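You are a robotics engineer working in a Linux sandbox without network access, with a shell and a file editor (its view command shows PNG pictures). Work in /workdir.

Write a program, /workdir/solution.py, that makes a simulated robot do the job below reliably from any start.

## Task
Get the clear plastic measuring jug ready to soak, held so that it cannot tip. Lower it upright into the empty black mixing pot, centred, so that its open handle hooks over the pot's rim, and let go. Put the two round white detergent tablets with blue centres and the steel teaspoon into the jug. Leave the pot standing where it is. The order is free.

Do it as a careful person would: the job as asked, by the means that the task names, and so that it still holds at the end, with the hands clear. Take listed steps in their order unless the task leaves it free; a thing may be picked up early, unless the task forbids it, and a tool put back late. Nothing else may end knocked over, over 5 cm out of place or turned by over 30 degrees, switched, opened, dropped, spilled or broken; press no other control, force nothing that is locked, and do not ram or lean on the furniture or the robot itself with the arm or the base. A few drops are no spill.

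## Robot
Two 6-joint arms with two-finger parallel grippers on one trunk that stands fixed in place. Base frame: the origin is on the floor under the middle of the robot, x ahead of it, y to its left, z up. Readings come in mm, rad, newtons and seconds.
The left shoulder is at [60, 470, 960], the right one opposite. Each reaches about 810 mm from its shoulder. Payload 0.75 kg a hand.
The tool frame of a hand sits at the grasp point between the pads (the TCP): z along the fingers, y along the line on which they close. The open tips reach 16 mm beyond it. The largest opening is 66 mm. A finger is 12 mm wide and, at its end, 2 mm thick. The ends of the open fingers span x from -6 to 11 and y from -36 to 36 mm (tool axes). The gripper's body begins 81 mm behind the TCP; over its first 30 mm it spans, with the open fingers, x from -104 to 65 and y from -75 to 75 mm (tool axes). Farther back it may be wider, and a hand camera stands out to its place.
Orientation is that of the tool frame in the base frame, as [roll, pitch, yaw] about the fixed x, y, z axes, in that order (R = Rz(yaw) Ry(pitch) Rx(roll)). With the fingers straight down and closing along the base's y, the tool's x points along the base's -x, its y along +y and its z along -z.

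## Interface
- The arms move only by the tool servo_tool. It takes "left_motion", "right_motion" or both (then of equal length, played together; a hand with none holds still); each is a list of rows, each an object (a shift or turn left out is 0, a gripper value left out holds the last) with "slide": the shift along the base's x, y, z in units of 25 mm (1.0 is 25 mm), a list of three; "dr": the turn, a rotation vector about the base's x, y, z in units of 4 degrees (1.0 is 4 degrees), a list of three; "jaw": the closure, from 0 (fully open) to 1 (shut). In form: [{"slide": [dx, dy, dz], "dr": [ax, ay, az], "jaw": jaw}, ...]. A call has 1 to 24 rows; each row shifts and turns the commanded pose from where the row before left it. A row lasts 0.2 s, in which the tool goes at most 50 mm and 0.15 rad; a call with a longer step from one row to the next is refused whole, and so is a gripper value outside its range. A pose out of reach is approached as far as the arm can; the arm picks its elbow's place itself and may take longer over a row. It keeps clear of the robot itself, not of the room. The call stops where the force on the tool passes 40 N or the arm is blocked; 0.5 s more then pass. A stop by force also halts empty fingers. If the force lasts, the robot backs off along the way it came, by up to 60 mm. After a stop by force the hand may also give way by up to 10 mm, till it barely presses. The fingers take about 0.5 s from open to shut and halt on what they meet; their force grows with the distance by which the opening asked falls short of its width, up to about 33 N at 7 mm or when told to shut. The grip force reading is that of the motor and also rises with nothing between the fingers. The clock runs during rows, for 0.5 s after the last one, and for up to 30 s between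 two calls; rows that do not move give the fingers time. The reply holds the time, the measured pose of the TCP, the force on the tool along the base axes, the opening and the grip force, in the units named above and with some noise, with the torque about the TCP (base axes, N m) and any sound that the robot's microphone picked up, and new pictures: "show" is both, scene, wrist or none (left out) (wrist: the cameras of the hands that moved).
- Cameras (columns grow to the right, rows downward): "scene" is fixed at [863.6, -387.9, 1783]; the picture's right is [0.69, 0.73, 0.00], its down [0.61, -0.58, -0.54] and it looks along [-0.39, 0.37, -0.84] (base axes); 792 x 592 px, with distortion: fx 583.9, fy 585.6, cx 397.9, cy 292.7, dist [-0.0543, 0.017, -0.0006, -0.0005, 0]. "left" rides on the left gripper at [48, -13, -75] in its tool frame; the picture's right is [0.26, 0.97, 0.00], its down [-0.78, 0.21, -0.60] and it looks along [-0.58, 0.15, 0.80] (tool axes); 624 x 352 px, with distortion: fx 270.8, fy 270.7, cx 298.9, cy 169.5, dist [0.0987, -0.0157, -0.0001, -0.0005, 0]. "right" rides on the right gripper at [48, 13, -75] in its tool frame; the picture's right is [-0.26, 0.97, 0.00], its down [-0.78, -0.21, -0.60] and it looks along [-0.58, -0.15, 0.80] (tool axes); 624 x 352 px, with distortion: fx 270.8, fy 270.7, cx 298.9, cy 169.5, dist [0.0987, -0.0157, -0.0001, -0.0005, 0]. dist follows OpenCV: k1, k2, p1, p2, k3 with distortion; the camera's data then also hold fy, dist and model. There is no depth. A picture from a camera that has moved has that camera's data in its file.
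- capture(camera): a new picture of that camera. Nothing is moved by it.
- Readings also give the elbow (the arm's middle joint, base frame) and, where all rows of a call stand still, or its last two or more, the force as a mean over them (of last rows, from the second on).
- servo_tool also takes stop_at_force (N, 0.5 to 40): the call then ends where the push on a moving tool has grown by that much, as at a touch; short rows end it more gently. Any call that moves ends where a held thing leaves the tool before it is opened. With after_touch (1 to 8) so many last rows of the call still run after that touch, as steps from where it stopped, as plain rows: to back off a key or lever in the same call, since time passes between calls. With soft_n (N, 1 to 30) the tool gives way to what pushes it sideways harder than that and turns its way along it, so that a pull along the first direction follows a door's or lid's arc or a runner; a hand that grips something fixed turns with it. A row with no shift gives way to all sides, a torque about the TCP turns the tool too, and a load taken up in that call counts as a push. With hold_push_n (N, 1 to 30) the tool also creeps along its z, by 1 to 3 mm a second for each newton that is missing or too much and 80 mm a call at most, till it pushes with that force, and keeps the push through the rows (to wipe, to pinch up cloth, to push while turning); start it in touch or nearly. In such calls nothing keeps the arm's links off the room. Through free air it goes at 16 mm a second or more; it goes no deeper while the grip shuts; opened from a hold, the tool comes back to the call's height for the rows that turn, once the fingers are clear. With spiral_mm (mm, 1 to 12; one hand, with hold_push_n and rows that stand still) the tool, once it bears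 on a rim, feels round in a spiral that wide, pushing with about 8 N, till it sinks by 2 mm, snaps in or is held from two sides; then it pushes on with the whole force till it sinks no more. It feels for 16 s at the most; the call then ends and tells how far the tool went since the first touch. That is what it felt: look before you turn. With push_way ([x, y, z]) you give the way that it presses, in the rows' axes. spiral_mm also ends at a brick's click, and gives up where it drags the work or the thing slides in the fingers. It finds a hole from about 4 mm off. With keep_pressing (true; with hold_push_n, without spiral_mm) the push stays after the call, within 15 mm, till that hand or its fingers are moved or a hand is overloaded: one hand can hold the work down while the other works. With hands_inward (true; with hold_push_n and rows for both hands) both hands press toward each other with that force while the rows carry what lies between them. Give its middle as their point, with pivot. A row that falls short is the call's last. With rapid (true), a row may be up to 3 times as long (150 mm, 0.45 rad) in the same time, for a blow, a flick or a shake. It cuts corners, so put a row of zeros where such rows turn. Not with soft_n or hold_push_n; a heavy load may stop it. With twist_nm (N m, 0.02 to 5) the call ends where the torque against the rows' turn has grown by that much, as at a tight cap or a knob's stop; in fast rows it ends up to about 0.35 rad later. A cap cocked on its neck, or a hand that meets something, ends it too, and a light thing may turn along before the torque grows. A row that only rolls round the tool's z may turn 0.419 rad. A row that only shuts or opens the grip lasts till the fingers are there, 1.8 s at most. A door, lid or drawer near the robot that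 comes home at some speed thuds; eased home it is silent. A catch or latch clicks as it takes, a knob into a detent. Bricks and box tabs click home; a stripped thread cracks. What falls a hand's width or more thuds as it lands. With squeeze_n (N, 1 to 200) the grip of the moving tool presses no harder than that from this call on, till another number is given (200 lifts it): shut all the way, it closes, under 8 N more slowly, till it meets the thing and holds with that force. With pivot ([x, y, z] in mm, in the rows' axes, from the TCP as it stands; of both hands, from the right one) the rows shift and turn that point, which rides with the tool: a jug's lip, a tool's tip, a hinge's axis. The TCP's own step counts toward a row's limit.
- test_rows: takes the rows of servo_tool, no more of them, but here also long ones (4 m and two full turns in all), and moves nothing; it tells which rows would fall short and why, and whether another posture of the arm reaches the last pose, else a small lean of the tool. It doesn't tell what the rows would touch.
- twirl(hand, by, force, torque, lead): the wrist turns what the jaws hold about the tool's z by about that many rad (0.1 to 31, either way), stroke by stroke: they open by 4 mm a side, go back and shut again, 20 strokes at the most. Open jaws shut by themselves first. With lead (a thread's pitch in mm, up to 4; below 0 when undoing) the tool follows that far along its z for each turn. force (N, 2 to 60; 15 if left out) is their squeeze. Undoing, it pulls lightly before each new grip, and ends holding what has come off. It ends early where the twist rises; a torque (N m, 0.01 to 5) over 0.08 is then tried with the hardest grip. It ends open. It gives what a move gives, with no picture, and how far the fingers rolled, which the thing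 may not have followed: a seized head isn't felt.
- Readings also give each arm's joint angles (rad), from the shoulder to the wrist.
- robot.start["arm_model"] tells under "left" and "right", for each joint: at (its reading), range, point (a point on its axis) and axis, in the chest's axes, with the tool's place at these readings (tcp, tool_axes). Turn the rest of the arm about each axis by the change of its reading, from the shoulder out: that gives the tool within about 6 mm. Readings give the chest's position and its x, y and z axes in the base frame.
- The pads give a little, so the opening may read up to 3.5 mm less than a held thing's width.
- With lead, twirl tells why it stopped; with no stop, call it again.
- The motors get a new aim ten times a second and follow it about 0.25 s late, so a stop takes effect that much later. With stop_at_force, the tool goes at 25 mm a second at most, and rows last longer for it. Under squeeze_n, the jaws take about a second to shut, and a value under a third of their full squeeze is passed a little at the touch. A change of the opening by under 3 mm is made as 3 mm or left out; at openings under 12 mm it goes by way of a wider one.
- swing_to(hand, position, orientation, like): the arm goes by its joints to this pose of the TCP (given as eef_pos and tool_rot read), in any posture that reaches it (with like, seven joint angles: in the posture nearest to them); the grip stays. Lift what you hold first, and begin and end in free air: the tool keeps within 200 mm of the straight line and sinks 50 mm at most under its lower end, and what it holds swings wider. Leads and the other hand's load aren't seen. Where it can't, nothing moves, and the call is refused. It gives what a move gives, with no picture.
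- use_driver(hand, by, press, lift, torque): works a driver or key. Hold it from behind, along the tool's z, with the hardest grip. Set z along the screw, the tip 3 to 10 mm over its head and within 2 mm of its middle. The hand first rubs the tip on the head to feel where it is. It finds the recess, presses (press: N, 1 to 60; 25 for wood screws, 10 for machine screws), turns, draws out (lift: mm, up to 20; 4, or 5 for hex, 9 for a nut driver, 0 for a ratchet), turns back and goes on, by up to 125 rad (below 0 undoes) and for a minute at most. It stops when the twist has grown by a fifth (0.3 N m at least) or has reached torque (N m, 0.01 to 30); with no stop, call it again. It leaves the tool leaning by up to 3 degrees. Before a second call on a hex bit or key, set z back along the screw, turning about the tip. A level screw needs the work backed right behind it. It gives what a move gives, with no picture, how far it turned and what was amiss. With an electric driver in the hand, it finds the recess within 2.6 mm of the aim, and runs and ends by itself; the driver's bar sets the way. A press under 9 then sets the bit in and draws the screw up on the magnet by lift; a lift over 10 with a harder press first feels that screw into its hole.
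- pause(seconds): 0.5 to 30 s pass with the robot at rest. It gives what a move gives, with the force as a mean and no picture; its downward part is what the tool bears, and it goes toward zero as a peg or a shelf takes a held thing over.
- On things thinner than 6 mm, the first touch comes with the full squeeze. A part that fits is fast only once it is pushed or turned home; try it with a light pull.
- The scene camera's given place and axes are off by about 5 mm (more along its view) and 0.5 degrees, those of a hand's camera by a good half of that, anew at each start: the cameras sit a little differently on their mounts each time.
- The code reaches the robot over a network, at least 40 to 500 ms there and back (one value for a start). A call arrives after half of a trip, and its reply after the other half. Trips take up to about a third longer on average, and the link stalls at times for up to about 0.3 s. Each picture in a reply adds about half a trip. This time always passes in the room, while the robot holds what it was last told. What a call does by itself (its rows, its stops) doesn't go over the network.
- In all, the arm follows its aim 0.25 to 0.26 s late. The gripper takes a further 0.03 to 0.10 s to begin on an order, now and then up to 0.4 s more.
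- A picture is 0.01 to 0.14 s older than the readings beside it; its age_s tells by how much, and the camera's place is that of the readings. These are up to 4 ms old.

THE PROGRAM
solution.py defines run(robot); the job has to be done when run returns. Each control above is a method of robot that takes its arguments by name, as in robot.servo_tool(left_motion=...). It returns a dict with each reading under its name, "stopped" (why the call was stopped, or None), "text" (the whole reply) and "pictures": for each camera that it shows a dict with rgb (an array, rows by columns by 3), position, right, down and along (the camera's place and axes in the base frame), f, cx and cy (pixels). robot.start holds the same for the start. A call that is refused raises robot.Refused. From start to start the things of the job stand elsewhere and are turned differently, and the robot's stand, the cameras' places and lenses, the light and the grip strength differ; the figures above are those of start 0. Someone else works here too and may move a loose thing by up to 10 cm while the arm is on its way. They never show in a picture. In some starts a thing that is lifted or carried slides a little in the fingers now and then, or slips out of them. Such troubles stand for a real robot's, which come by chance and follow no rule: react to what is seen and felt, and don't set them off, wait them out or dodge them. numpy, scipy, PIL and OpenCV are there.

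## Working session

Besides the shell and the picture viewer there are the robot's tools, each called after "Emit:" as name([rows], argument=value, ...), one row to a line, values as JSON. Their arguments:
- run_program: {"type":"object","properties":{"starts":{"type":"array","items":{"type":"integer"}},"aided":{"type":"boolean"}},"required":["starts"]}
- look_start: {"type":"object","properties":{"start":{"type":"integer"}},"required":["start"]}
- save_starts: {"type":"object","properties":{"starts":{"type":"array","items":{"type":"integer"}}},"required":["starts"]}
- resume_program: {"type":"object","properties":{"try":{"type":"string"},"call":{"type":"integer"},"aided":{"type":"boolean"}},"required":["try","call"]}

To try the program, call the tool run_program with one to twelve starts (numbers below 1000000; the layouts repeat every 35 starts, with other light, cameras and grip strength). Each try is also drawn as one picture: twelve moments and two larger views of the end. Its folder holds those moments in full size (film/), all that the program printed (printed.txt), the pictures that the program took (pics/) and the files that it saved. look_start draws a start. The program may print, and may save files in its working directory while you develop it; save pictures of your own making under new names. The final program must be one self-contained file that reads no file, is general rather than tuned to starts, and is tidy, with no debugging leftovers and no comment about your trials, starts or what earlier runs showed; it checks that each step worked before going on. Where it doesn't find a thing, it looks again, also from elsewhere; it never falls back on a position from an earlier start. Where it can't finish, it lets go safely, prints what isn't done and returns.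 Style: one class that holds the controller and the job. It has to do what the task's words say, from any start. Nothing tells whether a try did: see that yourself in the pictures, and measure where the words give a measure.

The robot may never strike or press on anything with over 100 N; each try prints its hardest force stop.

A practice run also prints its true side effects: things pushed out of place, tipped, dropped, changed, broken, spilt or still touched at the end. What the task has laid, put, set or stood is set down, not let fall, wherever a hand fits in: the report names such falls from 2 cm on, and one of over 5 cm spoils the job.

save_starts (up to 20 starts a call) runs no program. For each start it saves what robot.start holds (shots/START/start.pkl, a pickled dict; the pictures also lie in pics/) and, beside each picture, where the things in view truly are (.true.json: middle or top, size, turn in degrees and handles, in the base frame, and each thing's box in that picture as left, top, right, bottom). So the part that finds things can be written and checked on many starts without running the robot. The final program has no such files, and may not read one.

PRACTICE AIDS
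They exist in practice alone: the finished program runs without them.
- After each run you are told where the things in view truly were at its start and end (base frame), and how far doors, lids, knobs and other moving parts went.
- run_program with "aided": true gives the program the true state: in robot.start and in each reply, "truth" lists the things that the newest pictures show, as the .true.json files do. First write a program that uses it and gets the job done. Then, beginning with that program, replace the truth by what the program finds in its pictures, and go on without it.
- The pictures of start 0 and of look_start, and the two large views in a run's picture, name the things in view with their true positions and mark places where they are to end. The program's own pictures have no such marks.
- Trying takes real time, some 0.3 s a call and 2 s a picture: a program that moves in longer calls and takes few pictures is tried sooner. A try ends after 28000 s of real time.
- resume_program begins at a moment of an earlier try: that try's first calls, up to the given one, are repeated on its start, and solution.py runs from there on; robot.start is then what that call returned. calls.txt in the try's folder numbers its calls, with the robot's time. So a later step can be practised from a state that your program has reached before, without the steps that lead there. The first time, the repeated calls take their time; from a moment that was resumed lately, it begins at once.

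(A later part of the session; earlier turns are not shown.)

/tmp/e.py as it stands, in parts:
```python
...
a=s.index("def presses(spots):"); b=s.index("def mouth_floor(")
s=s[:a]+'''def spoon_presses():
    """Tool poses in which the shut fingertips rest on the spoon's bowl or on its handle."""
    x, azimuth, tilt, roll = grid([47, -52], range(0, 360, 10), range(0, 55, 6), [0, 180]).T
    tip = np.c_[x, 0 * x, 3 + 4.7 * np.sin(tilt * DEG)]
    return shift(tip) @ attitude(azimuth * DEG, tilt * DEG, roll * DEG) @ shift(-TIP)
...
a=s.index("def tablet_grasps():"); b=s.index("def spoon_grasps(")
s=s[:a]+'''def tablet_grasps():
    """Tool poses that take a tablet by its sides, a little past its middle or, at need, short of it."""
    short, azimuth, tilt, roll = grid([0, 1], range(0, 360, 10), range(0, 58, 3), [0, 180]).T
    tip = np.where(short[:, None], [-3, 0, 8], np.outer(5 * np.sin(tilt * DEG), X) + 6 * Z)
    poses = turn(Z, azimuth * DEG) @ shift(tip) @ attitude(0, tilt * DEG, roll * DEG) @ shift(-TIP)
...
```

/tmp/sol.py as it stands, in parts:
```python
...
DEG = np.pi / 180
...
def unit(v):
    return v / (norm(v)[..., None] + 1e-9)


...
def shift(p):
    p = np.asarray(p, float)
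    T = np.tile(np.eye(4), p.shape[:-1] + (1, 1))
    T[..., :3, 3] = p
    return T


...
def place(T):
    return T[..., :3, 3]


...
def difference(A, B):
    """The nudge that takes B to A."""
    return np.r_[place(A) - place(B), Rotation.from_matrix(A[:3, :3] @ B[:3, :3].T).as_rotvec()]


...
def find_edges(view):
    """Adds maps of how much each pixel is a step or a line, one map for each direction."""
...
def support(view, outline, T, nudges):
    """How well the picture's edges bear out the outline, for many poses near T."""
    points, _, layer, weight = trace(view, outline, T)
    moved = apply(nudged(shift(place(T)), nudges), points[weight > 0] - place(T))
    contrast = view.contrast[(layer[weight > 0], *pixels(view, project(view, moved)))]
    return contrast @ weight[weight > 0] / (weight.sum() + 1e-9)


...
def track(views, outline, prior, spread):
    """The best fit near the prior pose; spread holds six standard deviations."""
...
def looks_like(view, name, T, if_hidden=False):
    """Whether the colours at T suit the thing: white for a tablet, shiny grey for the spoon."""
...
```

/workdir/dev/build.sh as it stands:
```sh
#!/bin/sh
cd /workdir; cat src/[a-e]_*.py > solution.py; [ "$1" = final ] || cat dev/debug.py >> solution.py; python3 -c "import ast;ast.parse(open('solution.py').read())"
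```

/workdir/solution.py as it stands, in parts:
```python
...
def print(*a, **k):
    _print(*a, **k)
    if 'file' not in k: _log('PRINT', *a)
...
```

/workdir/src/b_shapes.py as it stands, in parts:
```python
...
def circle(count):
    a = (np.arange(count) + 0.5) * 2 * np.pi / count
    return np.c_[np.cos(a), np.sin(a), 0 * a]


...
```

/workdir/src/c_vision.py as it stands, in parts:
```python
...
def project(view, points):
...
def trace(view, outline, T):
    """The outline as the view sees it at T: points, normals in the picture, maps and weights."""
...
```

Emit:
run_program(starts=[300,301,302,303,304,305,306,307,308,309,310,311])

```text
start 300: the program ran to its end; ended at 307 s after 154 calls; force stops 0; side effects: none; picture: runs/044_start300/film.png
truly, at the start (base frame, mm): measuring jug middle [610.0, 141.0, 932.0], turned -132.0 degrees; mixing pot middle [394.0, -6.0, 927.0], turned -63.0 degrees; detergent tablet middle [643.0, -92.0, 868.0], turned 45.0 degrees; detergent tablet middle [484.0, -110.0, 868.0], turned 65.0 degrees; teaspoon middle [586.0, -172.0, 867.0], turned 179.0 degrees
truly, at the end (base frame, mm): measuring jug middle [378.0, -12.0, 952.0], turned -164.0 degrees; mixing pot middle [395.0, -6.0, 927.0], turned -62.0 degrees; detergent tablet middle [386.0, 24.0, 904.0], turned -4.0 degrees; detergent tablet middle [380.0, -31.0, 892.0], turned -136.0 degrees; teaspoon middle [399.0, -5.0, 935.0], turned 99.0 degrees
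truly, parts that move: front right carcass screw slides from -1 (shut) to 23 (open) mm: 0 at the start, 0 to 0 on the way, 0 at the end; back right carcass screw slides from -1 (shut) to 23 (open) mm: 0 at the start, 0 to 0 on the way, 0 at the end; vice jaw slides from -2 (shut) to 55 (open) mm: -2 at the start, -2 to -2 on the way, -2 at the end; vice handle turns from 0 (shut) to 4900 (open) degrees: 0 at the start, 0 to 0 on the way, 0 at the end; sealant gun rod slides from -1 (shut) to 70 (open) mm: -0 at the start, -0 to -0 on the way, -0 at the end
Trouble: the tablet is not in the fingers
Done: the jug stands in the pot, with both tablets and the teaspoon in it.

start 301: the program ran to its end; ended at 292 s after 150 calls; force stops 0; side effects: none; picture: runs/044_start301/film.png
truly, at the start (base frame, mm): measuring jug middle [599.0, 147.0, 932.0], turned 66.0 degrees; mixing pot middle [382.0, 16.0, 927.0], turned -133.0 degrees; detergent tablet middle [643.0, -92.0, 868.0], turned 45.0 degrees; detergent tablet middle [515.0, -93.0, 868.0], turned 149.0 degrees; teaspoon middle [713.0, -193.0, 867.0], turned 142.0 degrees
truly, at the end (base frame, mm): measuring jug middle [395.0, 26.0, 953.0], turned 45.0 degrees; mixing pot middle [381.0, 14.0, 927.0], turned -133.0 degrees; detergent tablet middle [388.0, 41.0, 892.0], turned 153.0 degrees; teaspoon middle [792.0, -178.0, 867.0], turned 142.0 degrees
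truly, parts that move: front right carcass screw slides from -1 (shut) to 23 (open) mm: 0 at the start, 0 to 0 on the way, 0 at the end; back right carcass screw slides from -1 (shut) to 23 (open) mm: 0 at the start, 0 to 0 on the way, 0 at the end; front left carcass screw slides from -1 (shut) to 23 (open) mm: 0 at the start, 0 to 0 on the way, 0 at the end; sealant gun rod slides from -1 (shut) to 70 (open) mm: -0 at the start, -0 to -0 on the way, -0 at the end; vice jaw slides from -2 (shut) to 55 (open) mm: -2 at the start, -2 to -2 on the way, -2 at the end; sealant gun trigger slides from 0 (shut) to 20 (open) mm: -0 at the start, -0 to -0 on the way, -0 at the end; vice handle turns from 0 (shut) to 4900 (open) degrees: 0 at the start, 0 to 0 on the way, 0 at the end
Trouble: the spoon is not where it was
Trouble: the spoon is not where it was
Not done: 1 spoon(s) not found, and not seen to go into the jug

start 302: the program ran to its end; ended at 374 s after 184 calls; force stops 0; side effects: none; picture: runs/044_start302/film.png
truly, at the start (base frame, mm): measuring jug middle [518.0, 151.0, 932.0], turned -157.0 degrees; mixing pot middle [458.0, -64.0, 927.0], turned -130.0 degrees; detergent tablet middle [643.0, -163.0, 868.0], turned 45.0 degrees; detergent tablet middle [593.0, -114.0, 868.0], turned 36.0 degrees; teaspoon middle [727.0, -272.0, 867.0], turned -31.0 degrees
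truly, at the end (base frame, mm): measuring jug middle [439.0, -65.0, 952.0], turned -180.0 degrees; mixing pot middle [457.0, -63.0, 927.0], turned -130.0 degrees; detergent tablet middle [482.0, -76.0, 893.0], turned 25.0 degrees; detergent tablet middle [439.0, -84.0, 892.0], turned -40.0 degrees; teaspoon middle [465.0, -55.0, 935.0], turned 165.0 degrees
truly, parts that move: front right carcass screw slides from -1 (shut) to 23 (open) mm: 0 at the start, 0 to 0 on the way, 0 at the end; back right carcass screw slides from -1 (shut) to 23 (open) mm: 0 at the start, 0 to 0 on the way, 0 at the end; vice jaw slides from -2 (shut) to 55 (open) mm: -2 at the start, -2 to -2 on the way, -2 at the end; sealant gun rod slides from -1 (shut) to 70 (open) mm: -0 at the start, -0 to -0 on the way, -0 at the end; vice handle turns from 0 (shut) to 4900 (open) degrees: 0 at the start, 0 to 0 on the way, 0 at the end; sealant gun trigger slides from 0 (shut) to 20 (open) mm: -0 at the start, -0 to -0 on the way, -0 at the end
Trouble: the jug is not where it was
Trouble: the jug is not where it was
Trouble: the spoon is not where it was
Done: the jug stands in the pot, with both tablets and the teaspoon in it.

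start 303: the program ran to its end; ended at 311 s after 181 calls; force stops 0; side effects: none; picture: runs/044_start303/film.png
truly, at the start (base frame, mm): measuring jug middle [539.0, 141.0, 932.0], turned -68.0 degrees; mixing pot middle [440.0, -45.0, 927.0], turned -111.0 degrees; detergent tablet middle [643.0, -92.0, 868.0], turned 45.0 degrees; detergent tablet middle [585.0, -211.0, 868.0], turned 114.0 degrees; teaspoon middle [655.0, -240.0, 867.0], turned 53.0 degrees
truly, at the end (base frame, mm): measuring jug middle [442.0, -64.0, 961.0], turned -96.0 degrees; mixing pot middle [442.0, -46.0, 927.0], turned -113.0 degrees; detergent tablet middle [410.0, -48.0, 911.0], turned 136.0 degrees; detergent tablet middle [451.0, -55.0, 901.0], turned -139.0 degrees; teaspoon middle [452.0, -52.0, 945.0], turned -129.0 degrees
truly, parts that move: front right carcass screw slides from -1 (shut) to 23 (open) mm: 0 at the start, 0 to 0 on the way, 0 at the end; back right carcass screw slides from -1 (shut) to 23 (open) mm: 0 at the start, 0 to 0 on the way, 0 at the end; vice jaw slides from -2 (shut) to 55 (open) mm: -2 at the start, -2 to -2 on the way, -2 at the end; vice handle turns from 0 (shut) to 4900 (open) degrees: 0 at the start, 0 to 0 on the way, 0 at the end; sealant gun rod slides from -1 (shut) to 70 (open) mm: -0 at the start, -0 to -0 on the way, -0 at the end
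Trouble: the tablet is not where it was
Trouble: the spoon is not where it was
Done: the jug stands in the pot, with both tablets and the teaspoon in it.

start 304: the program ran to its end; ended at 281 s after 146 calls; force stops 0; side effects: none; picture: runs/044_start304/film.png
truly, at the start (base frame, mm): measuring jug middle [547.0, 142.0, 932.0], turned -91.0 degrees; mixing pot middle [409.0, -30.0, 927.0], turned -159.0 degrees; detergent tablet middle [643.0, -92.0, 868.0], turned 45.0 degrees; detergent tablet middle [500.0, -134.0, 868.0], turned -83.0 degrees; teaspoon middle [606.0, -199.0, 867.0], turned 106.0 degrees
truly, at the end (base frame, mm): measuring jug middle [396.0, -40.0, 959.0], turned -152.0 degrees; mixing pot middle [411.0, -30.0, 927.0], turned -158.0 degrees; detergent tablet middle [421.0, 0.0, 910.0], turned -4.0 degrees; detergent tablet middle [391.0, -45.0, 898.0], turned -46.0 degrees; teaspoon middle [423.0, -34.0, 945.0], turned -106.0 degrees
truly, parts that move: front right carcass screw slides from -1 (shut) to 23 (open) mm: 0 at the start, 0 to 0 on the way, 0 at the end; back right carcass screw slides from -1 (shut) to 23 (open) mm: 0 at the start, 0 to 0 on the way, 0 at the end; vice jaw slides from -2 (shut) to 55 (open) mm: -2 at the start, -2 to -2 on the way, -2 at the end; vice handle turns from 0 (shut) to 4900 (open) degrees: 0 at the start, 0 to 0 on the way, 0 at the end; sealant gun rod slides from -1 (shut) to 70 (open) mm: -0 at the start, -0 to -0 on the way, -0 at the end
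Done: the jug stands in the pot, with both tablets and the teaspoon in it.

start 305: the program ran to its end; ended at 258 s after 143 calls; force stops 0; side effects: none; picture: runs/044_start305/film.png
truly, at the start (base frame, mm): measuring jug middle [552.0, 167.0, 932.0], turned -78.0 degrees; mixing pot middle [370.0, 30.0, 927.0], turned 118.0 degrees; detergent tablet middle [643.0, -92.0, 868.0], turned 45.0 degrees; detergent tablet middle [494.0, -139.0, 868.0], turned 107.0 degrees; teaspoon middle [642.0, -229.0, 867.0], turned 7.0 degrees
truly, at the end (base frame, mm): measuring jug middle [366.0, 13.0, 963.0], turned -103.0 degrees; mixing pot middle [371.0, 31.0, 927.0], turned 118.0 degrees; detergent tablet middle [386.0, 49.0, 902.0], turned 68.0 degrees; detergent tablet middle [349.0, 18.0, 902.0], turned 125.0 degrees; teaspoon middle [384.0, 35.0, 944.0], turned -88.0 degrees
truly, parts that move: front right carcass screw slides from -1 (shut) to 23 (open) mm: 0 at the start, 0 to 0 on the way, 0 at the end; back right carcass screw slides from -1 (shut) to 23 (open) mm: 0 at the start, 0 to 0 on the way, 0 at the end; vice jaw slides from -2 (shut) to 55 (open) mm: -2 at the start, -2 to -2 on the way, -2 at the end; vice handle turns from 0 (shut) to 4900 (open) degrees: 0 at the start, 0 to 0 on the way, 0 at the end; sealant gun rod slides from -1 (shut) to 70 (open) mm: -0 at the start, -0 to -0 on the way, -0 at the end
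Trouble: the jug is not where it was
Done: the jug stands in the pot, with both tablets and the teaspoon in it.

start 306: the program ran to its end; ended at 425 s after 222 calls; force stops 0; side effects: none; picture: runs/044_start306/film.png
truly, at the start (base frame, mm): measuring jug middle [523.0, 98.0, 932.0], turned -16.0 degrees; mixing pot middle [388.0, -39.0, 927.0], turned -136.0 degrees; detergent tablet middle [643.0, -163.0, 868.0], turned 45.0 degrees; detergent tablet middle [496.0, -238.0, 868.0], turned -119.0 degrees; teaspoon middle [588.0, -195.0, 867.0], turned 139.0 degrees
truly, at the end (base frame, mm): measuring jug middle [408.0, -54.0, 952.0], turned -35.0 degrees; mixing pot middle [394.0, -43.0, 927.0], turned -136.0 degrees; detergent tablet middle [369.0, -43.0, 892.0], turned -62.0 degrees; detergent tablet middle [400.0, -18.0, 892.0], turned -77.0 degrees; teaspoon middle [406.0, -51.0, 936.0], turned -136.0 degrees
truly, parts that move: front right carcass screw slides from -1 (shut) to 23 (open) mm: 0 at the start, 0 to 0 on the way, 0 at the end; back right carcass screw slides from -1 (shut) to 23 (open) mm: 0 at the start, 0 to 0 on the way, 0 at the end; vice jaw slides from -2 (shut) to 55 (open) mm: -2 at the start, -2 to -2 on the way, -2 at the end; vice handle turns from 0 (shut) to 4900 (open) degrees: 0 at the start, 0 to 0 on the way, 0 at the end; sealant gun rod slides from -1 (shut) to 70 (open) mm: -0 at the start, -0 to -0 on the way, -0 at the end
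Trouble: stopped in row 8 (left hand): the held thing left the tool; the commanded pose is now the measured one
Trouble: the tablet is not in the fingers
Trouble: stopped in row 6 (right hand): the held thing left the tool; the commanded pose is now the measured one
Trouble: the spoon is not where it was
Done: the jug stands in the pot, with both tablets and the teaspoon in it.

start 307: the program ran to its end; ended at 307 s after 164 calls; force stops 0; side effects: none; picture: runs/044_start307/film.png
truly, at the start (base frame, mm): measuring jug middle [589.0, 48.0, 932.0], turned -142.0 degrees; mixing pot middle [377.0, -86.0, 927.0], turned 51.0 degrees; detergent tablet middle [643.0, -163.0, 868.0], turned 45.0 degrees; detergent tablet middle [540.0, -109.0, 868.0], turned -68.0 degrees; teaspoon middle [593.0, -274.0, 867.0], turned 139.0 degrees
truly, at the end (base frame, mm): measuring jug middle [360.0, -90.0, 960.0], turned -163.0 degrees; mixing pot middle [378.0, -85.0, 927.0], turned 50.0 degrees; detergent tablet middle [349.0, -83.0, 900.0], turned -165.0 degrees; detergent tablet middle [396.0, -103.0, 901.0], turned 170.0 degrees; teaspoon middle [372.0, -83.0, 943.0], turned 82.0 degrees
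truly, parts that move: front right carcass screw slides from -1 (shut) to 23 (open) mm: 0 at the start, 0 to 0 on the way, 0 at the end; vice jaw slides from -2 (shut) to 55 (open) mm: -2 at the start, -2 to -2 on the way, -2 at the end; sealant gun rod slides from -1 (shut) to 70 (open) mm: -0 at the start, -0 to -0 on the way, -0 at the end; back right carcass screw slides from -1 (shut) to 23 (open) mm: 0 at the start, 0 to 0 on the way, 0 at the end; vice handle turns from 0 (shut) to 4900 (open) degrees: 0 at the start, 0 to 0 on the way, 0 at the end
Trouble: stopped in row 6 (right hand): the held thing left the tool; the commanded pose is now the measured one
Done: the jug stands in the pot, with both tablets and the teaspoon in it.

start 308: the program ran to its end; ended at 297 s after 161 calls; force stops 0; side effects: none; picture: runs/044_start308/film.png
truly, at the start (base frame, mm): measuring jug middle [574.0, 151.0, 932.0], turned -16.0 degrees; mixing pot middle [422.0, -13.0, 927.0], turned 121.0 degrees; detergent tablet middle [643.0, -92.0, 868.0], turned 45.0 degrees; detergent tablet middle [510.0, -112.0, 868.0], turned -165.0 degrees; teaspoon middle [535.0, -219.0, 867.0], turned 138.0 degrees
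truly, at the end (base frame, mm): measuring jug middle [442.0, -13.0, 962.0], turned 8.0 degrees; mixing pot middle [424.0, -15.0, 927.0], turned 121.0 degrees; detergent tablet middle [447.0, -20.0, 902.0], turned -101.0 degrees; detergent tablet middle [400.0, -23.0, 903.0], turned -20.0 degrees; teaspoon middle [436.0, -18.0, 944.0], turned 55.0 degrees
truly, parts that move: front right carcass screw slides from -1 (shut) to 23 (open) mm: 0 at the start, 0 to 0 on the way, 0 at the end; vice jaw slides from -2 (shut) to 55 (open) mm: -2 at the start, -2 to -2 on the way, -2 at the end; vice handle turns from 0 (shut) to 4900 (open) degrees: 0 at the start, 0 to 0 on the way, 0 at the end; back right carcass screw slides from -1 (shut) to 23 (open) mm: 0 at the start, 0 to 0 on the way, 0 at the end; sealant gun rod slides from -1 (shut) to 70 (open) mm: -0 at the start, -0 to -0 on the way, -0 at the end
Trouble: the spoon is not where it was
Done: the jug stands in the pot, with both tablets and the teaspoon in it.

start 309: the program ran to its end; ended at 304 s after 149 calls; force stops 0; side effects: none; picture: runs/044_start309/film.png
truly, at the start (base frame, mm): measuring jug middle [498.0, 124.0, 932.0], turned 125.0 degrees; mixing pot middle [361.0, 16.0, 927.0], turned -127.0 degrees; detergent tablet middle [643.0, -92.0, 868.0], turned 45.0 degrees; detergent tablet middle [423.0, -112.0, 868.0], turned -169.0 degrees; teaspoon middle [713.0, -256.0, 867.0], turned -91.0 degrees
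truly, at the end (base frame, mm): measuring jug middle [348.0, 24.0, 952.0], turned 131.0 degrees; mixing pot middle [361.0, 12.0, 927.0], turned -127.0 degrees; detergent tablet middle [383.0, 24.0, 892.0], turned -169.0 degrees; detergent tablet middle [348.0, 6.0, 892.0], turned -88.0 degrees; teaspoon middle [360.0, 15.0, 940.0], turned 38.0 degrees
truly, parts that move: front right carcass screw slides from -1 (shut) to 23 (open) mm: 0 at the start, 0 to 0 on the way, 0 at the end; back right carcass screw slides from -1 (shut) to 23 (open) mm: 0 at the start, 0 to 0 on the way, 0 at the end; vice jaw slides from -2 (shut) to 55 (open) mm: -2 at the start, -2 to -2 on the way, -2 at the end; sealant gun rod slides from -1 (shut) to 70 (open) mm: -0 at the start, -0 to -0 on the way, -0 at the end; vice handle turns from 0 (shut) to 4900 (open) degrees: 0 at the start, 0 to 0 on the way, 0 at the end
Done: the jug stands in the pot, with both tablets and the teaspoon in it.

start 310: the program ran to its end; ended at 264 s after 144 calls; force stops 0; side effects: none; picture: runs/044_start310/film.png
truly, at the start (base frame, mm): measuring jug middle [556.0, 210.0, 932.0], turned 72.0 degrees; mixing pot middle [416.0, 33.0, 927.0], turned 108.0 degrees; detergent tablet middle [643.0, -92.0, 868.0], turned 45.0 degrees; detergent tablet middle [532.0, -190.0, 868.0], turned 71.0 degrees; teaspoon middle [723.0, -202.0, 867.0], turned 128.0 degrees
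truly, at the end (base frame, mm): measuring jug middle [433.0, 48.0, 963.0], turned 42.0 degrees; mixing pot middle [419.0, 36.0, 927.0], turned 108.0 degrees; detergent tablet middle [451.0, 49.0, 914.0], turned 138.0 degrees; detergent tablet middle [403.0, 24.0, 903.0], turned 109.0 degrees; teaspoon middle [428.0, 40.0, 947.0], turned 82.0 degrees
truly, parts that move: front right carcass screw slides from -1 (shut) to 23 (open) mm: 0 at the start, 0 to 0 on the way, 0 at the end; back right carcass screw slides from -1 (shut) to 23 (open) mm: 0 at the start, 0 to 0 on the way, 0 at the end; vice jaw slides from -2 (shut) to 55 (open) mm: -2 at the start, -2 to -2 on the way, -2 at the end; vice handle turns from 0 (shut) to 4900 (open) degrees: 0 at the start, 0 to 0 on the way, 0 at the end; sealant gun rod slides from -1 (shut) to 70 (open) mm: -0 at the start, -0 to -0 on the way, -0 at the end; sealant gun trigger slides from 0 (shut) to 20 (open) mm: -0 at the start, -0 to -0 on the way, -0 at the end
Done: the jug stands in the pot, with both tablets and the teaspoon in it.

start 311: the program ran to its end; ended at 264 s after 146 calls; force stops 0; side effects: none; picture: runs/044_start311/film.png
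truly, at the start (base frame, mm): measuring jug middle [458.0, 231.0, 932.0], turned 78.0 degrees; mixing pot middle [405.0, -9.0, 927.0], turned -54.0 degrees; detergent tablet middle [608.0, -57.0, 868.0], turned 45.0 degrees; detergent tablet middle [542.0, -76.0, 868.0], turned 2.0 degrees; teaspoon middle [575.0, -211.0, 867.0], turned 23.0 degrees; vice handle middle [497.0, -507.0, 777.0], turned to 0.0 degrees (shut 0.0, open 4900.0); vice jaw middle [582.0, -422.0, 813.0], slid to -2.0 (shut -2.0, open 55.0)
truly, at the end (base frame, mm): measuring jug middle [420.0, 1.0, 963.0], turned 35.0 degrees; mixing pot middle [406.0, -10.0, 927.0], turned -54.0 degrees; detergent tablet middle [390.0, -22.0, 903.0], turned -74.0 degrees; detergent tablet middle [423.0, 1.0, 902.0], turned 172.0 degrees; teaspoon middle [416.0, 17.0, 974.0], turned -80.0 degrees; vice handle middle [497.0, -507.0, 777.0], turned to 0.0 degrees (shut 0.0, open 4900.0)
truly, parts that move: vice handle turns from 0 (shut) to 4900 (open) degrees: 0 at the start, 0 to 0 on the way, 0 at the end; vice jaw slides from -2 (shut) to 55 (open) mm: -2 at the start, -2 to -2 on the way, -2 at the end; front right carcass screw slides from -1 (shut) to 23 (open) mm: 0 at the start, 0 to 0 on the way, 0 at the end; back right carcass screw slides from -1 (shut) to 23 (open) mm: 0 at the start, 0 to 0 on the way, 0 at the end; sealant gun rod slides from -1 (shut) to 70 (open) mm: -0 at the start, -0 to -0 on the way, -0 at the end
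Done: the jug stands in the pot, with both tablets and the teaspoon in it.
```

```bash
cd /workdir && grep -n "spoon\|PRINT\|survey" runs/044_start301/log.txt | cut -c1-170 | tail -50
```

```text
3:   0.0 c0   > survey {}
11:   4.0 c2     spoon [701.3 -192.3 859.0 | 0.0 0.0 143.0]
117:  75.8 c51  > survey {}
128:  89.0 c55    spoon [701.3 -192.4 859.0 | 0.0 0.0 143.0]
246: 194.0 c101 > plan_loading  spoon
247: 194.0 c101 > pick_up right spoon [7.7 4.5 18.1 | 141.6 28.8 -20.9]
248: 194.0 c101   > size_up right spoon [7.7 4.5 18.1 | 141.6 28.8 -20.9]
255: 199.7 c104     track spoon d104 q=0.71 [716.6 -198.8 849.9 | 0.4 1.5 145.3] moved [-0.4  5.3  2.1] [-1.2 -0.9  2.3]
256: 199.7 c104   > plan_loading  spoon
257: 199.7 c104   > close_in right spoon spoon [7.7 4.5 18.1 | 141.6 28.8 -20.9] 60 35.4922137107872
261: 203.5 c106     track spoon d106 q=0.11 [718.2 -194.8 848.1 | 0.5 1.1 145.2] moved [ 1.5  4.  -1.8] [ 0.2  0.3 -0. ]
262: 203.5 c106     track spoon d106 q=0.47 [751.8 -178.5 865.4 | 0.6 0.9 144.6] moved [35.1 20.3 15.5] [ 0.2  0.6 -0.7]
263: 203.5 c106 PRINT Trouble: the spoon is not where it was
268: 210.8 c108 > survey {}
273: 210.8 c109   spoon [776.7 -179.1 859.9 | 0.0 0.0 143.1]
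275: 210.8 c109 > plan_loading  spoon
276: 210.8 c109 > draw_in spoon
277: 210.8 c109   > size_up right spoon [54.1 8.4 18.9 | 180.0 54.0 50.0]
284: 218.5 c112     track spoon d112 q=0.55 [783.3 -168.1 855.0 | 0.7 0.3 143.1] moved [ 6.6 11.1 -4.9] [-0.7  0.2  0.1]
285: 218.5 c112   > close_in right spoon press [54.1 8.4 18.9 | 180.0 54.0 50.0] 60 34
289: 223.0 c114     track spoon d114 q=0.49 [787.5 -174.1 860.1 | 1.3 1.0 142.4] moved [ 4.2 -6.1  5.1] [-0.9 -0.2 -0.8]
290: 223.0 c114     track spoon d114 q=0.53 [791.9 -176.0 859.4 | 0.9 1.0 142.6] moved [ 8.5 -8.   4.3] [-0.6 -0.5 -0.5]
291: 223.0 c114 PRINT Trouble: the spoon is not where it was
296: 230.7 c116 > survey {}
302: 230.7 c117 > survey {'tablet': 0, 'spoon': 1}
385: 292.0 c150 PRINT Not done: 1 spoon(s) not found, and not seen to go into the jug
```

View /workdir/runs/044_start301/film.png

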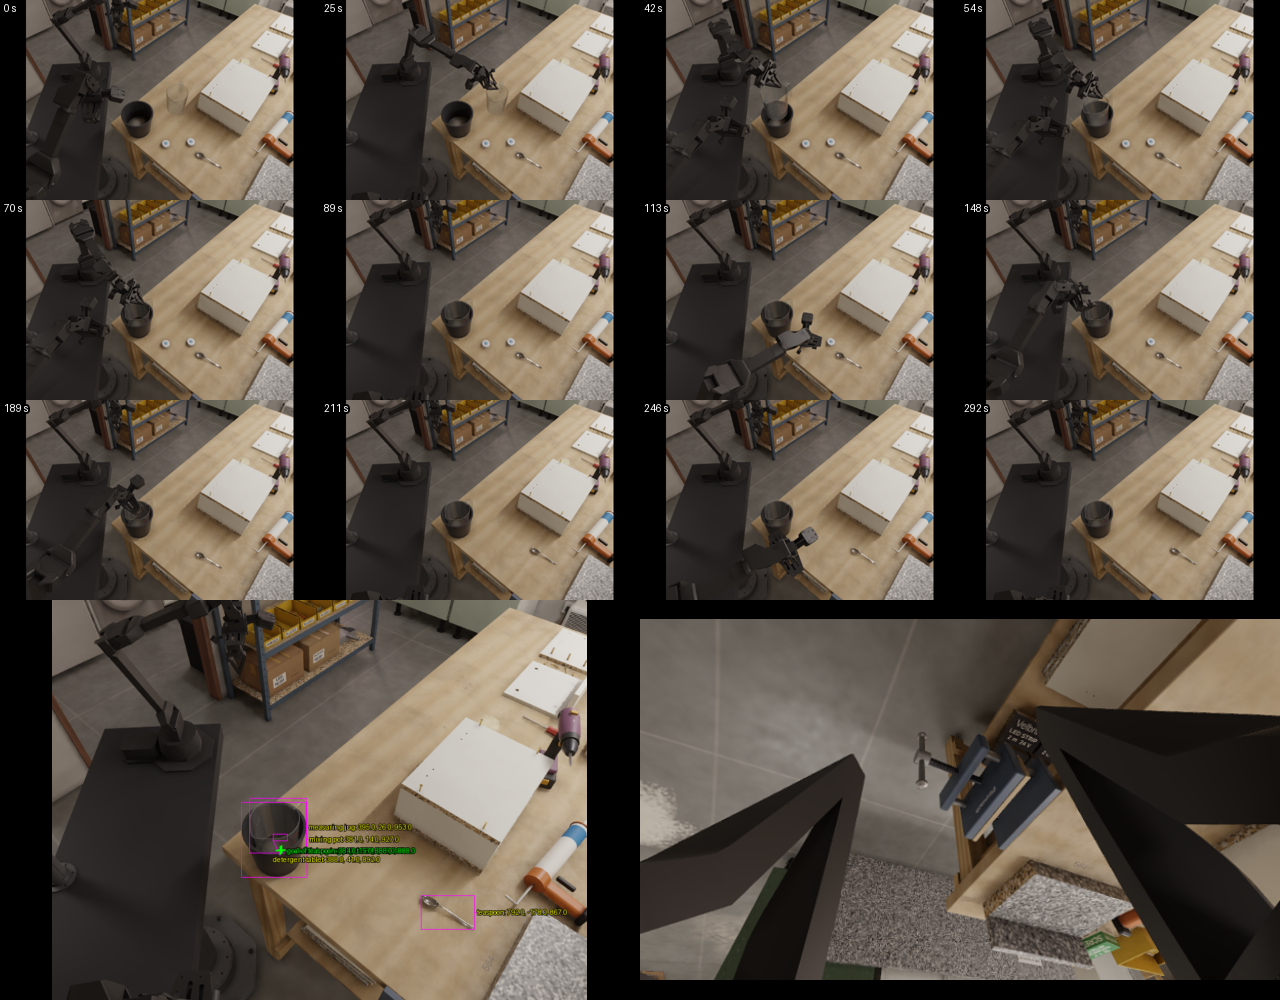

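```bash
cd /workdir && cat dev/crop.py | head -20; python3 - <<'EOF'
import cv2, numpy as np
ims=[cv2.imread(f'/workdir/runs/044_start301/d{n}.jpg') for n in (112,114)]
cv2.imwrite('/tmp/a.png', np.vstack(ims))
EOF
sed -n 296,330p runs/044_start301/log.txt | cut -c1-150; ls runs/044_start301/pics | sed -n '/^1[01]/p' | tr '\n' ' '
```

```text
"""crop.py out ncol size files...: crops round the green overlay"""
import sys,cv2,numpy as np
out=[]; n=int(sys.argv[2]); S=int(sys.argv[3])
for f in sys.argv[4:]:
    im=cv2.imread(f); g=(im[...,1]>200)&(im[...,0]<70)&(im[...,2]<70); y,x=np.nonzero(g)
    h=int(max(np.ptp(x),np.ptp(y))/2)+25; x,y=(x.min()+x.max())//2,(y.min()+y.max())//2
    p=np.pad(im,((800,800),(800,800),(0,0))); c=cv2.resize(p[y+800-h:y+800+h,x+800-h:x+800+h],(S,S),interpolation=cv2.INTER_CUBIC)
    cv2.putText(c,f.split('/')[-2][-7:]+' '+f.split('/')[-1][:4],(4,14),0,.5,(0,255,255)); out.append(c)
while len(out)%n: out.append(0*out[0])
cv2.imwrite(sys.argv[1],np.vstack([np.hstack(out[i:i+n]) for i in range(0,len(out),n)]))
 230.7 c116 > survey {}
 230.7 c116   > look
 230.7 c117   track o106 d117 q=0.61 [375.7 12.8 882.7 | -0.3 0.6 44.9] moved [ 1.6 -0.6 -0.1] [-0.3 -0.  -1.6]
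 230.7 c117   pot [372.0 13.3 859.1 | 0.0 0.0 -0.0]
 230.7 c117   jug [374.2 13.4 882.8 | -0.1 0.4 46.5]
 230.7 c117   seat [2.2 0.1 23.7 | -0.1 0.4 46.5]
 230.7 c117 > survey {'tablet': 0, 'spoon': 1}
 230.7 c117   > look
 230.7 c118   track o106 d118 q=0.61 [375.8 12.8 882.6 | -0.3 0.6 45.0] moved [ 1.6 -0.6 -0.1] [-0.3 -0.  -1.6]
 230.7 c118   > go_and_look left  400 [300.0 470.0 1160.1 | 180.0 0.0 180.0] 
 230.7 c118     > set_fingers left 66
 236.1 c119       width 66.0 grip 0.0
 236.1 c119     > travel left [420.0 262.0 1114.5 | -166.1 7.9 147.5]
 238.8 c120       at [ 0.9  2.  -1.2] [-0.3  0.2 -0. ] lag [ 1.  -1.3 -1.1  0.   0.  -0.1] F [-13.9   6.7  -7.9] w 66.0
 238.8 c120     > look left
 238.8 c121   track pot d121 q=0.37 [363.3 15.2 857.5 | 0.3 0.7 0.0] moved [-8.7  2.  -1.6] [0.3 0.7 0. ]
 238.8 c121   track pot d121 q=0.37 [363.2 15.5 857.8 | 0.2 0.6 0.0] moved [-8.8  2.2 -1.3] [0.2 0.6 0. ]
 238.8 c121   > travel left [300.0 470.0 1160.1 | 180.0 0.0 180.0]
 242.4 c122     at [-1.4 -1.3  2.1] [ 0.1 -0.6 -0.2] lag [ 2.  -0.4 -2.5 -0.   0.4  0. ] F [11.4 -1.5  6.8] w 66.0
 242.4 c122   > go_and_look right  400 [300.0 -470.0 1160.1 | 180.0 0.0 180.0] 
 242.4 c122     > set_fingers right 66
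 243.6 c123       width 65.8 grip 0.0
 243.6 c123     > travel right [422.8 -261.2 1110.0 | 166.1 7.9 -147.5]
 246.3 c124       at [ 0.9 -1.2  1.7] [ 0.1  0.4 -0.2] lag [ 2.7  2.8 -4.8 -0.7 -0.2  0.1] F [-13.4  -6.2  -6.9] w 65.8
 246.3 c124     > look right
 246.3 c125   track pot d125 q=0.61 [360.6 -17.1 841.8 | -3.9 0.6 -0.0] moved [-11.4 -30.4 -17.2] [-3.9  0.6  0. ]
 246.3 c125   > travel right [300.0 -470.0 1160.1 | 180.0 0.0 180.0]
 249.6 c126     at [-0.8  1.9  4.6] [ 0.2 -0.6  0.3] lag [ 3.3  1.4 -8.  -0.9  0.2 -0.1] F [11.6  1.3  7.8] w 65.8
 249.6 c126   > go_and_look left  400 [300.0 470.0 1160.1 | 180.0 0.0 180.0] 
 249.6 c126     > set_fingers left 66
 250.8 c127       width 66.0 grip 0.0
 250.8 c127     > travel left [343.4 186.4 1128.3 | -156.0 0.0 144.9]
 253.7 c128       at [ 2.4  0.2 -1.9] [-0.1  0.2  0.5] lag [ 0.4 -0.5 -1.2  0.   0.3 -0.3] F [-12.5   8.3  -9.2] w 66.0
 253.7 c128     > look left
 253.7 c129   track pot d129 q=0.74 [366.9 16.0 863.2 | -0.5 1.2 -0.0] moved [-5.1  2.7  4.1] [-0.5  1.2 -0. ]
102_right.json 102_right.png 104_right.json 104_right.png 107_right.json 107_right.png 112_right.json 112_right.png 115_right.json 115_right.png 
```

View /tmp/a.png

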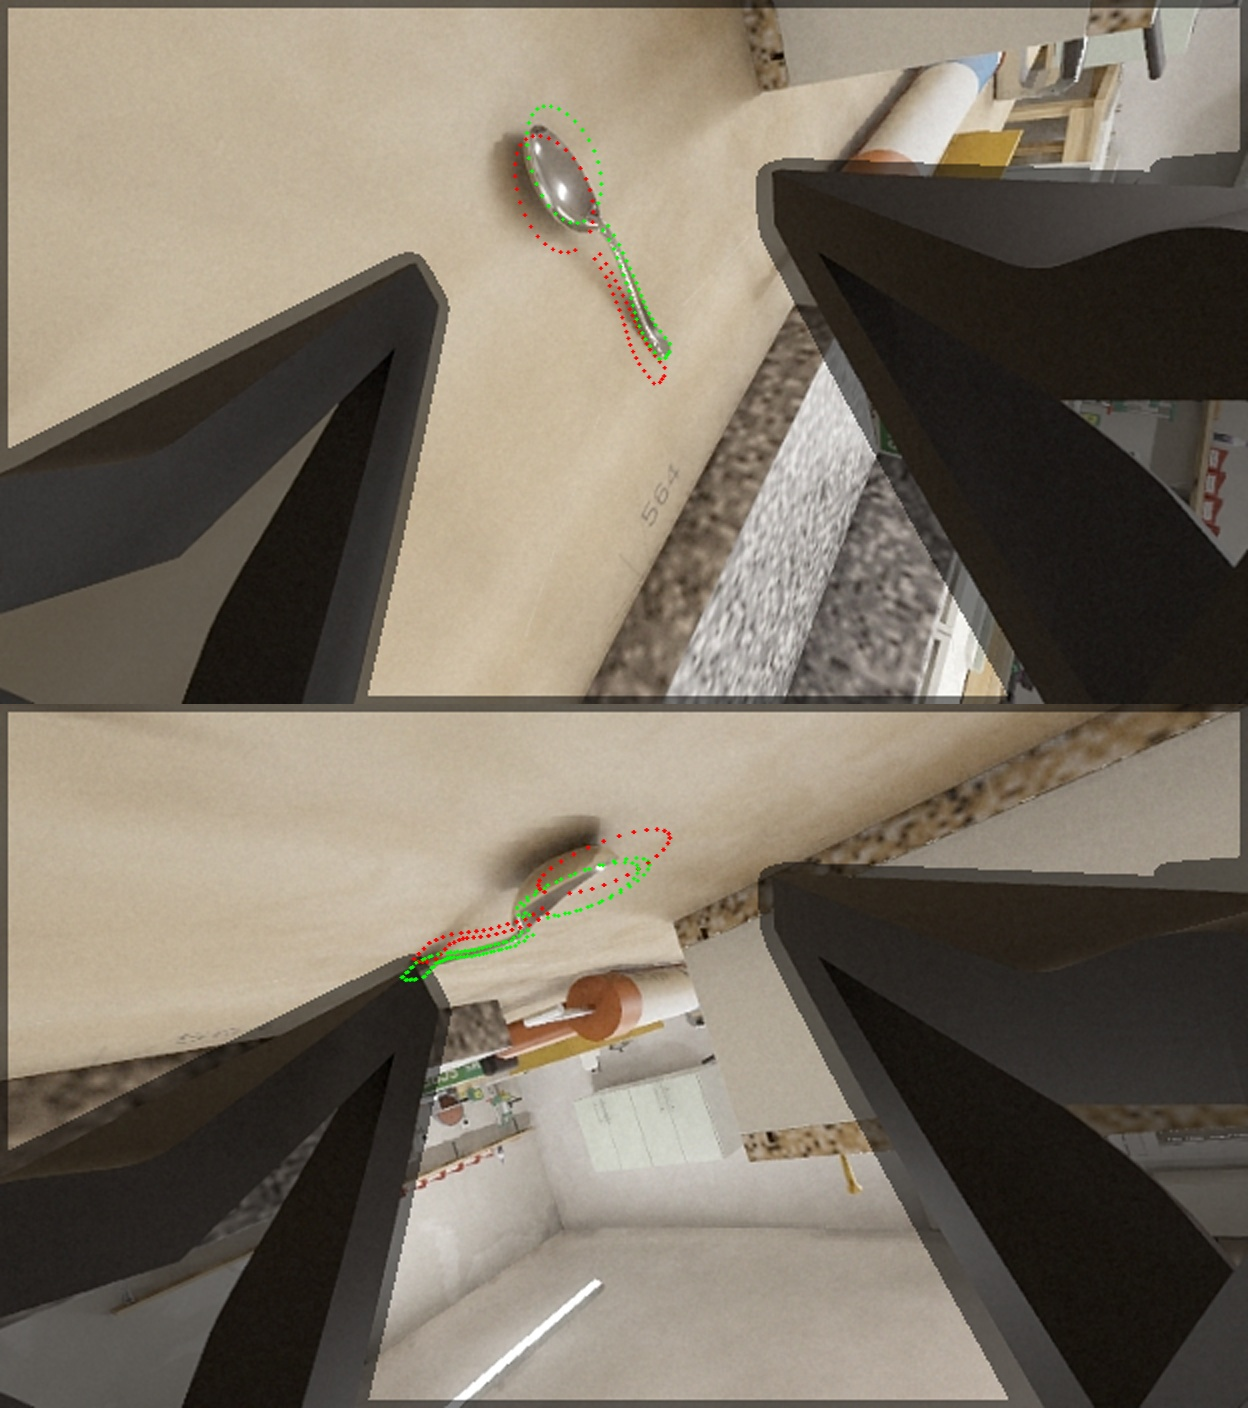

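```bash
cd /workdir && sh dev/build.sh final && cp solution.py /tmp/sol.py && sh dev/build.sh && cat > dev/refit.py <<'EOF'
import sys,pickle,glob; sys.path.insert(0,'/tmp')
from sol import *
np.set_printoptions(precision=1,suppress=True)
def load(f):
    vs,name,outline,prior,spread,T,q=pickle.load(open(f,'rb'))
    views=[]
    for d in vs:
        v=SimpleNamespace(**d); light=np.log(v.rgb.astype(np.float32)+40); v.bright=v.rgb.max(2)>90
        v.tones=np.dstack([light@np.float32([.3,.5,.2]),light[...,2]-light[...,0]]); views.append(find_edges(v))
    return views,name,outline,prior,spread,T,q
if __name__=='__main__':
    views,name,outline,prior,spread,T,q=load(sys.argv[1]); v=views[0]
    print('eye',v.eye,'prior',place(prior),spread,q)
    s=unit(place(T)-v.eye)
    for d in (-10,0,10,20,30,40):
        T2,q2=track(views,outline,shift(d*s)@T,[3,3,3,.04,.04,.06]); print(d,place(T2),round(q2,2),difference(T2,prior)[3:]/DEG, 'sup',support(v,outline,T2,np.zeros((1,6)))[0].round(3),looks_like(v,name,T2))
EOF
python3 dev/refit.py $(ls runs/044_start301/t112_*); python3 dev/refit.py $(ls runs/044_start301/t114_* | head -1); sed -n 277,290p runs/044_start301/log.txt | cut -c1-170
```

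```text
eye [ 610.6 -165.  1012.4] prior [ 776.7 -179.1  859.9] [14, 14, 8, 0.04, 0.04, 0.06] 0.5501406825577035
-10 [ 776.7 -168.   860.8] 0.53 [-0.5  1.4  0.3] sup 0.249 True
0 [ 783.5 -167.9  854.5] 0.55 [-1.6  0.3  0.1] sup 0.258 True
10 [ 790.3 -168.1  848.6] 0.56 [-1.9 -0.7 -0.5] sup 0.276 True
20 [ 798.2 -169.5  842.5] 0.58 [-2.5 -0.9  0.2] sup 0.265 True
30 [ 805.4 -170.   836.1] 0.58 [-3.4 -1.6  0.2] sup 0.273 True
40 [ 813.  -169.7  827.6] 0.55 [-3.4 -0.1  2.2] sup 0.233 True
eye [ 597.7 -162.9  913.1] prior [ 783.3 -168.1  855. ] [7, 7, 7, 0.025, 0.025, 0.045] 0.49131691463647525
-10 [ 777.6 -174.9  861.7] 0.52 [-2.  -2.6  1. ] sup 0.217 False
0 [ 788.6 -177.2  859.6] 0.52 [-1.8 -2.1  4.6] sup 0.215 False
10 [ 797.4 -174.7  856.8] 0.51 [-2.1 -3.4  2.9] sup 0.224 False
20 [ 806.9 -173.9  855.4] 0.54 [-1.9 -1.4 -2.5] sup 0.24 False
30 [ 816.7 -175.1  852.9] 0.53 [-2.7 -1.3 -1.9] sup 0.242 True
40 [ 826.3 -174.9  850.4] 0.53 [-3.  -1.6 -1.6] sup 0.248 False
 210.8 c109   > size_up right spoon [54.1 8.4 18.9 | 180.0 54.0 50.0]
 210.8 c109     > go_and_look right  220 [728.4 -153.4 878.8 | -180.0 54.0 -166.9] 
 210.8 c109       > set_fingers right 66
 214.2 c110         width 65.8 grip 0.0
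 214.2 c110       > travel right [675.5 -175.0 955.3 | 132.0 0.0 127.6]
 218.5 c111         at [ 1.5  0.2 -3.4] [-0.7  0.4  0. ] lag [ 2.6  2.3 -1.9 -0.2  0.1  0.1] F [-16.9  -6.4   1.4] w 65.8
 218.5 c111       > look right
 218.5 c112     track spoon d112 q=0.55 [783.3 -168.1 855.0 | 0.7 0.3 143.1] moved [ 6.6 11.1 -4.9] [-0.7  0.2  0.1]
 218.5 c112   > close_in right spoon press [54.1 8.4 18.9 | 180.0 54.0 50.0] 60 34
 218.5 c112     > travel right [687.9 -152.7 909.3 | -178.9 53.7 -166.0]
 223.0 c113       at [-0.5 -1.8 -2.8] [0.  0.4 0.6] lag [ 3.   3.5  0.1 -0.2 -0.2 -0.3] F [2.4 2.1 5.2] w 65.8
 223.0 c113     > look right
 223.0 c114     track spoon d114 q=0.49 [787.5 -174.1 860.1 | 1.3 1.0 142.4] moved [ 4.2 -6.1  5.1] [-0.9 -0.2 -0.8]
 223.0 c114     track spoon d114 q=0.53 [791.9 -176.0 859.4 | 0.9 1.0 142.6] moved [ 8.5 -8.   4.3] [-0.6 -0.5 -0.5]
```

```bash
cd /workdir && cat > /tmp/z.py <<'EOF'
import sys,glob; sys.path.insert(0,'dev')
from refit import *
def pic(v,outline,T,txt):
    k=5; im=cv2.resize((255*(v.rgb[...,::-1]/255.)**.7).astype(np.uint8),None,fx=k,fy=k,interpolation=cv2.INTER_CUBIC)
    P,_,_,w=trace(v,outline,T); uv=project(v,P[w>0])
    for a,b in uv: cv2.circle(im,(int((a+.5)*k),int((b+.5)*k)),2,(0,255,0),-1)
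    return im
out=[]
for f,box in ((glob.glob('runs/044_start301/t112_*')[0],(235,40,355,200)),):
    views,name,outline,prior,spread,T,q=load(f); v=views[0]; s=unit(place(T)-v.eye)
    for d,ang in ((0,.04),(25,.04),(25,.15)):
        T2,q2=track(views,outline,shift(d*s)@T,[8,8,8,ang,ang,ang]); print(place(T2),q2,difference(T2,prior)[3:]/DEG)
        out.append(pic(v,outline,T2,'')[box[1]*5:box[3]*5,box[0]*5:box[2]*5])
cv2.imwrite('/tmp/a.png',cv2.resize(np.hstack(out),None,fx=.75,fy=.75,interpolation=cv2.INTER_AREA))
EOF
python3 /tmp/z.py
```

```text
[ 785.4 -168.2  853.2] 0.5572161236692471 [-1.4  0.2 -0. ]
[ 799.9 -170.1  841.4] 0.577645146027203 [-2.6 -0.9  0.4]
[ 801.1 -170.6  837.8] 0.7095064933764068 [-16.4   5.3  -0.4]
```

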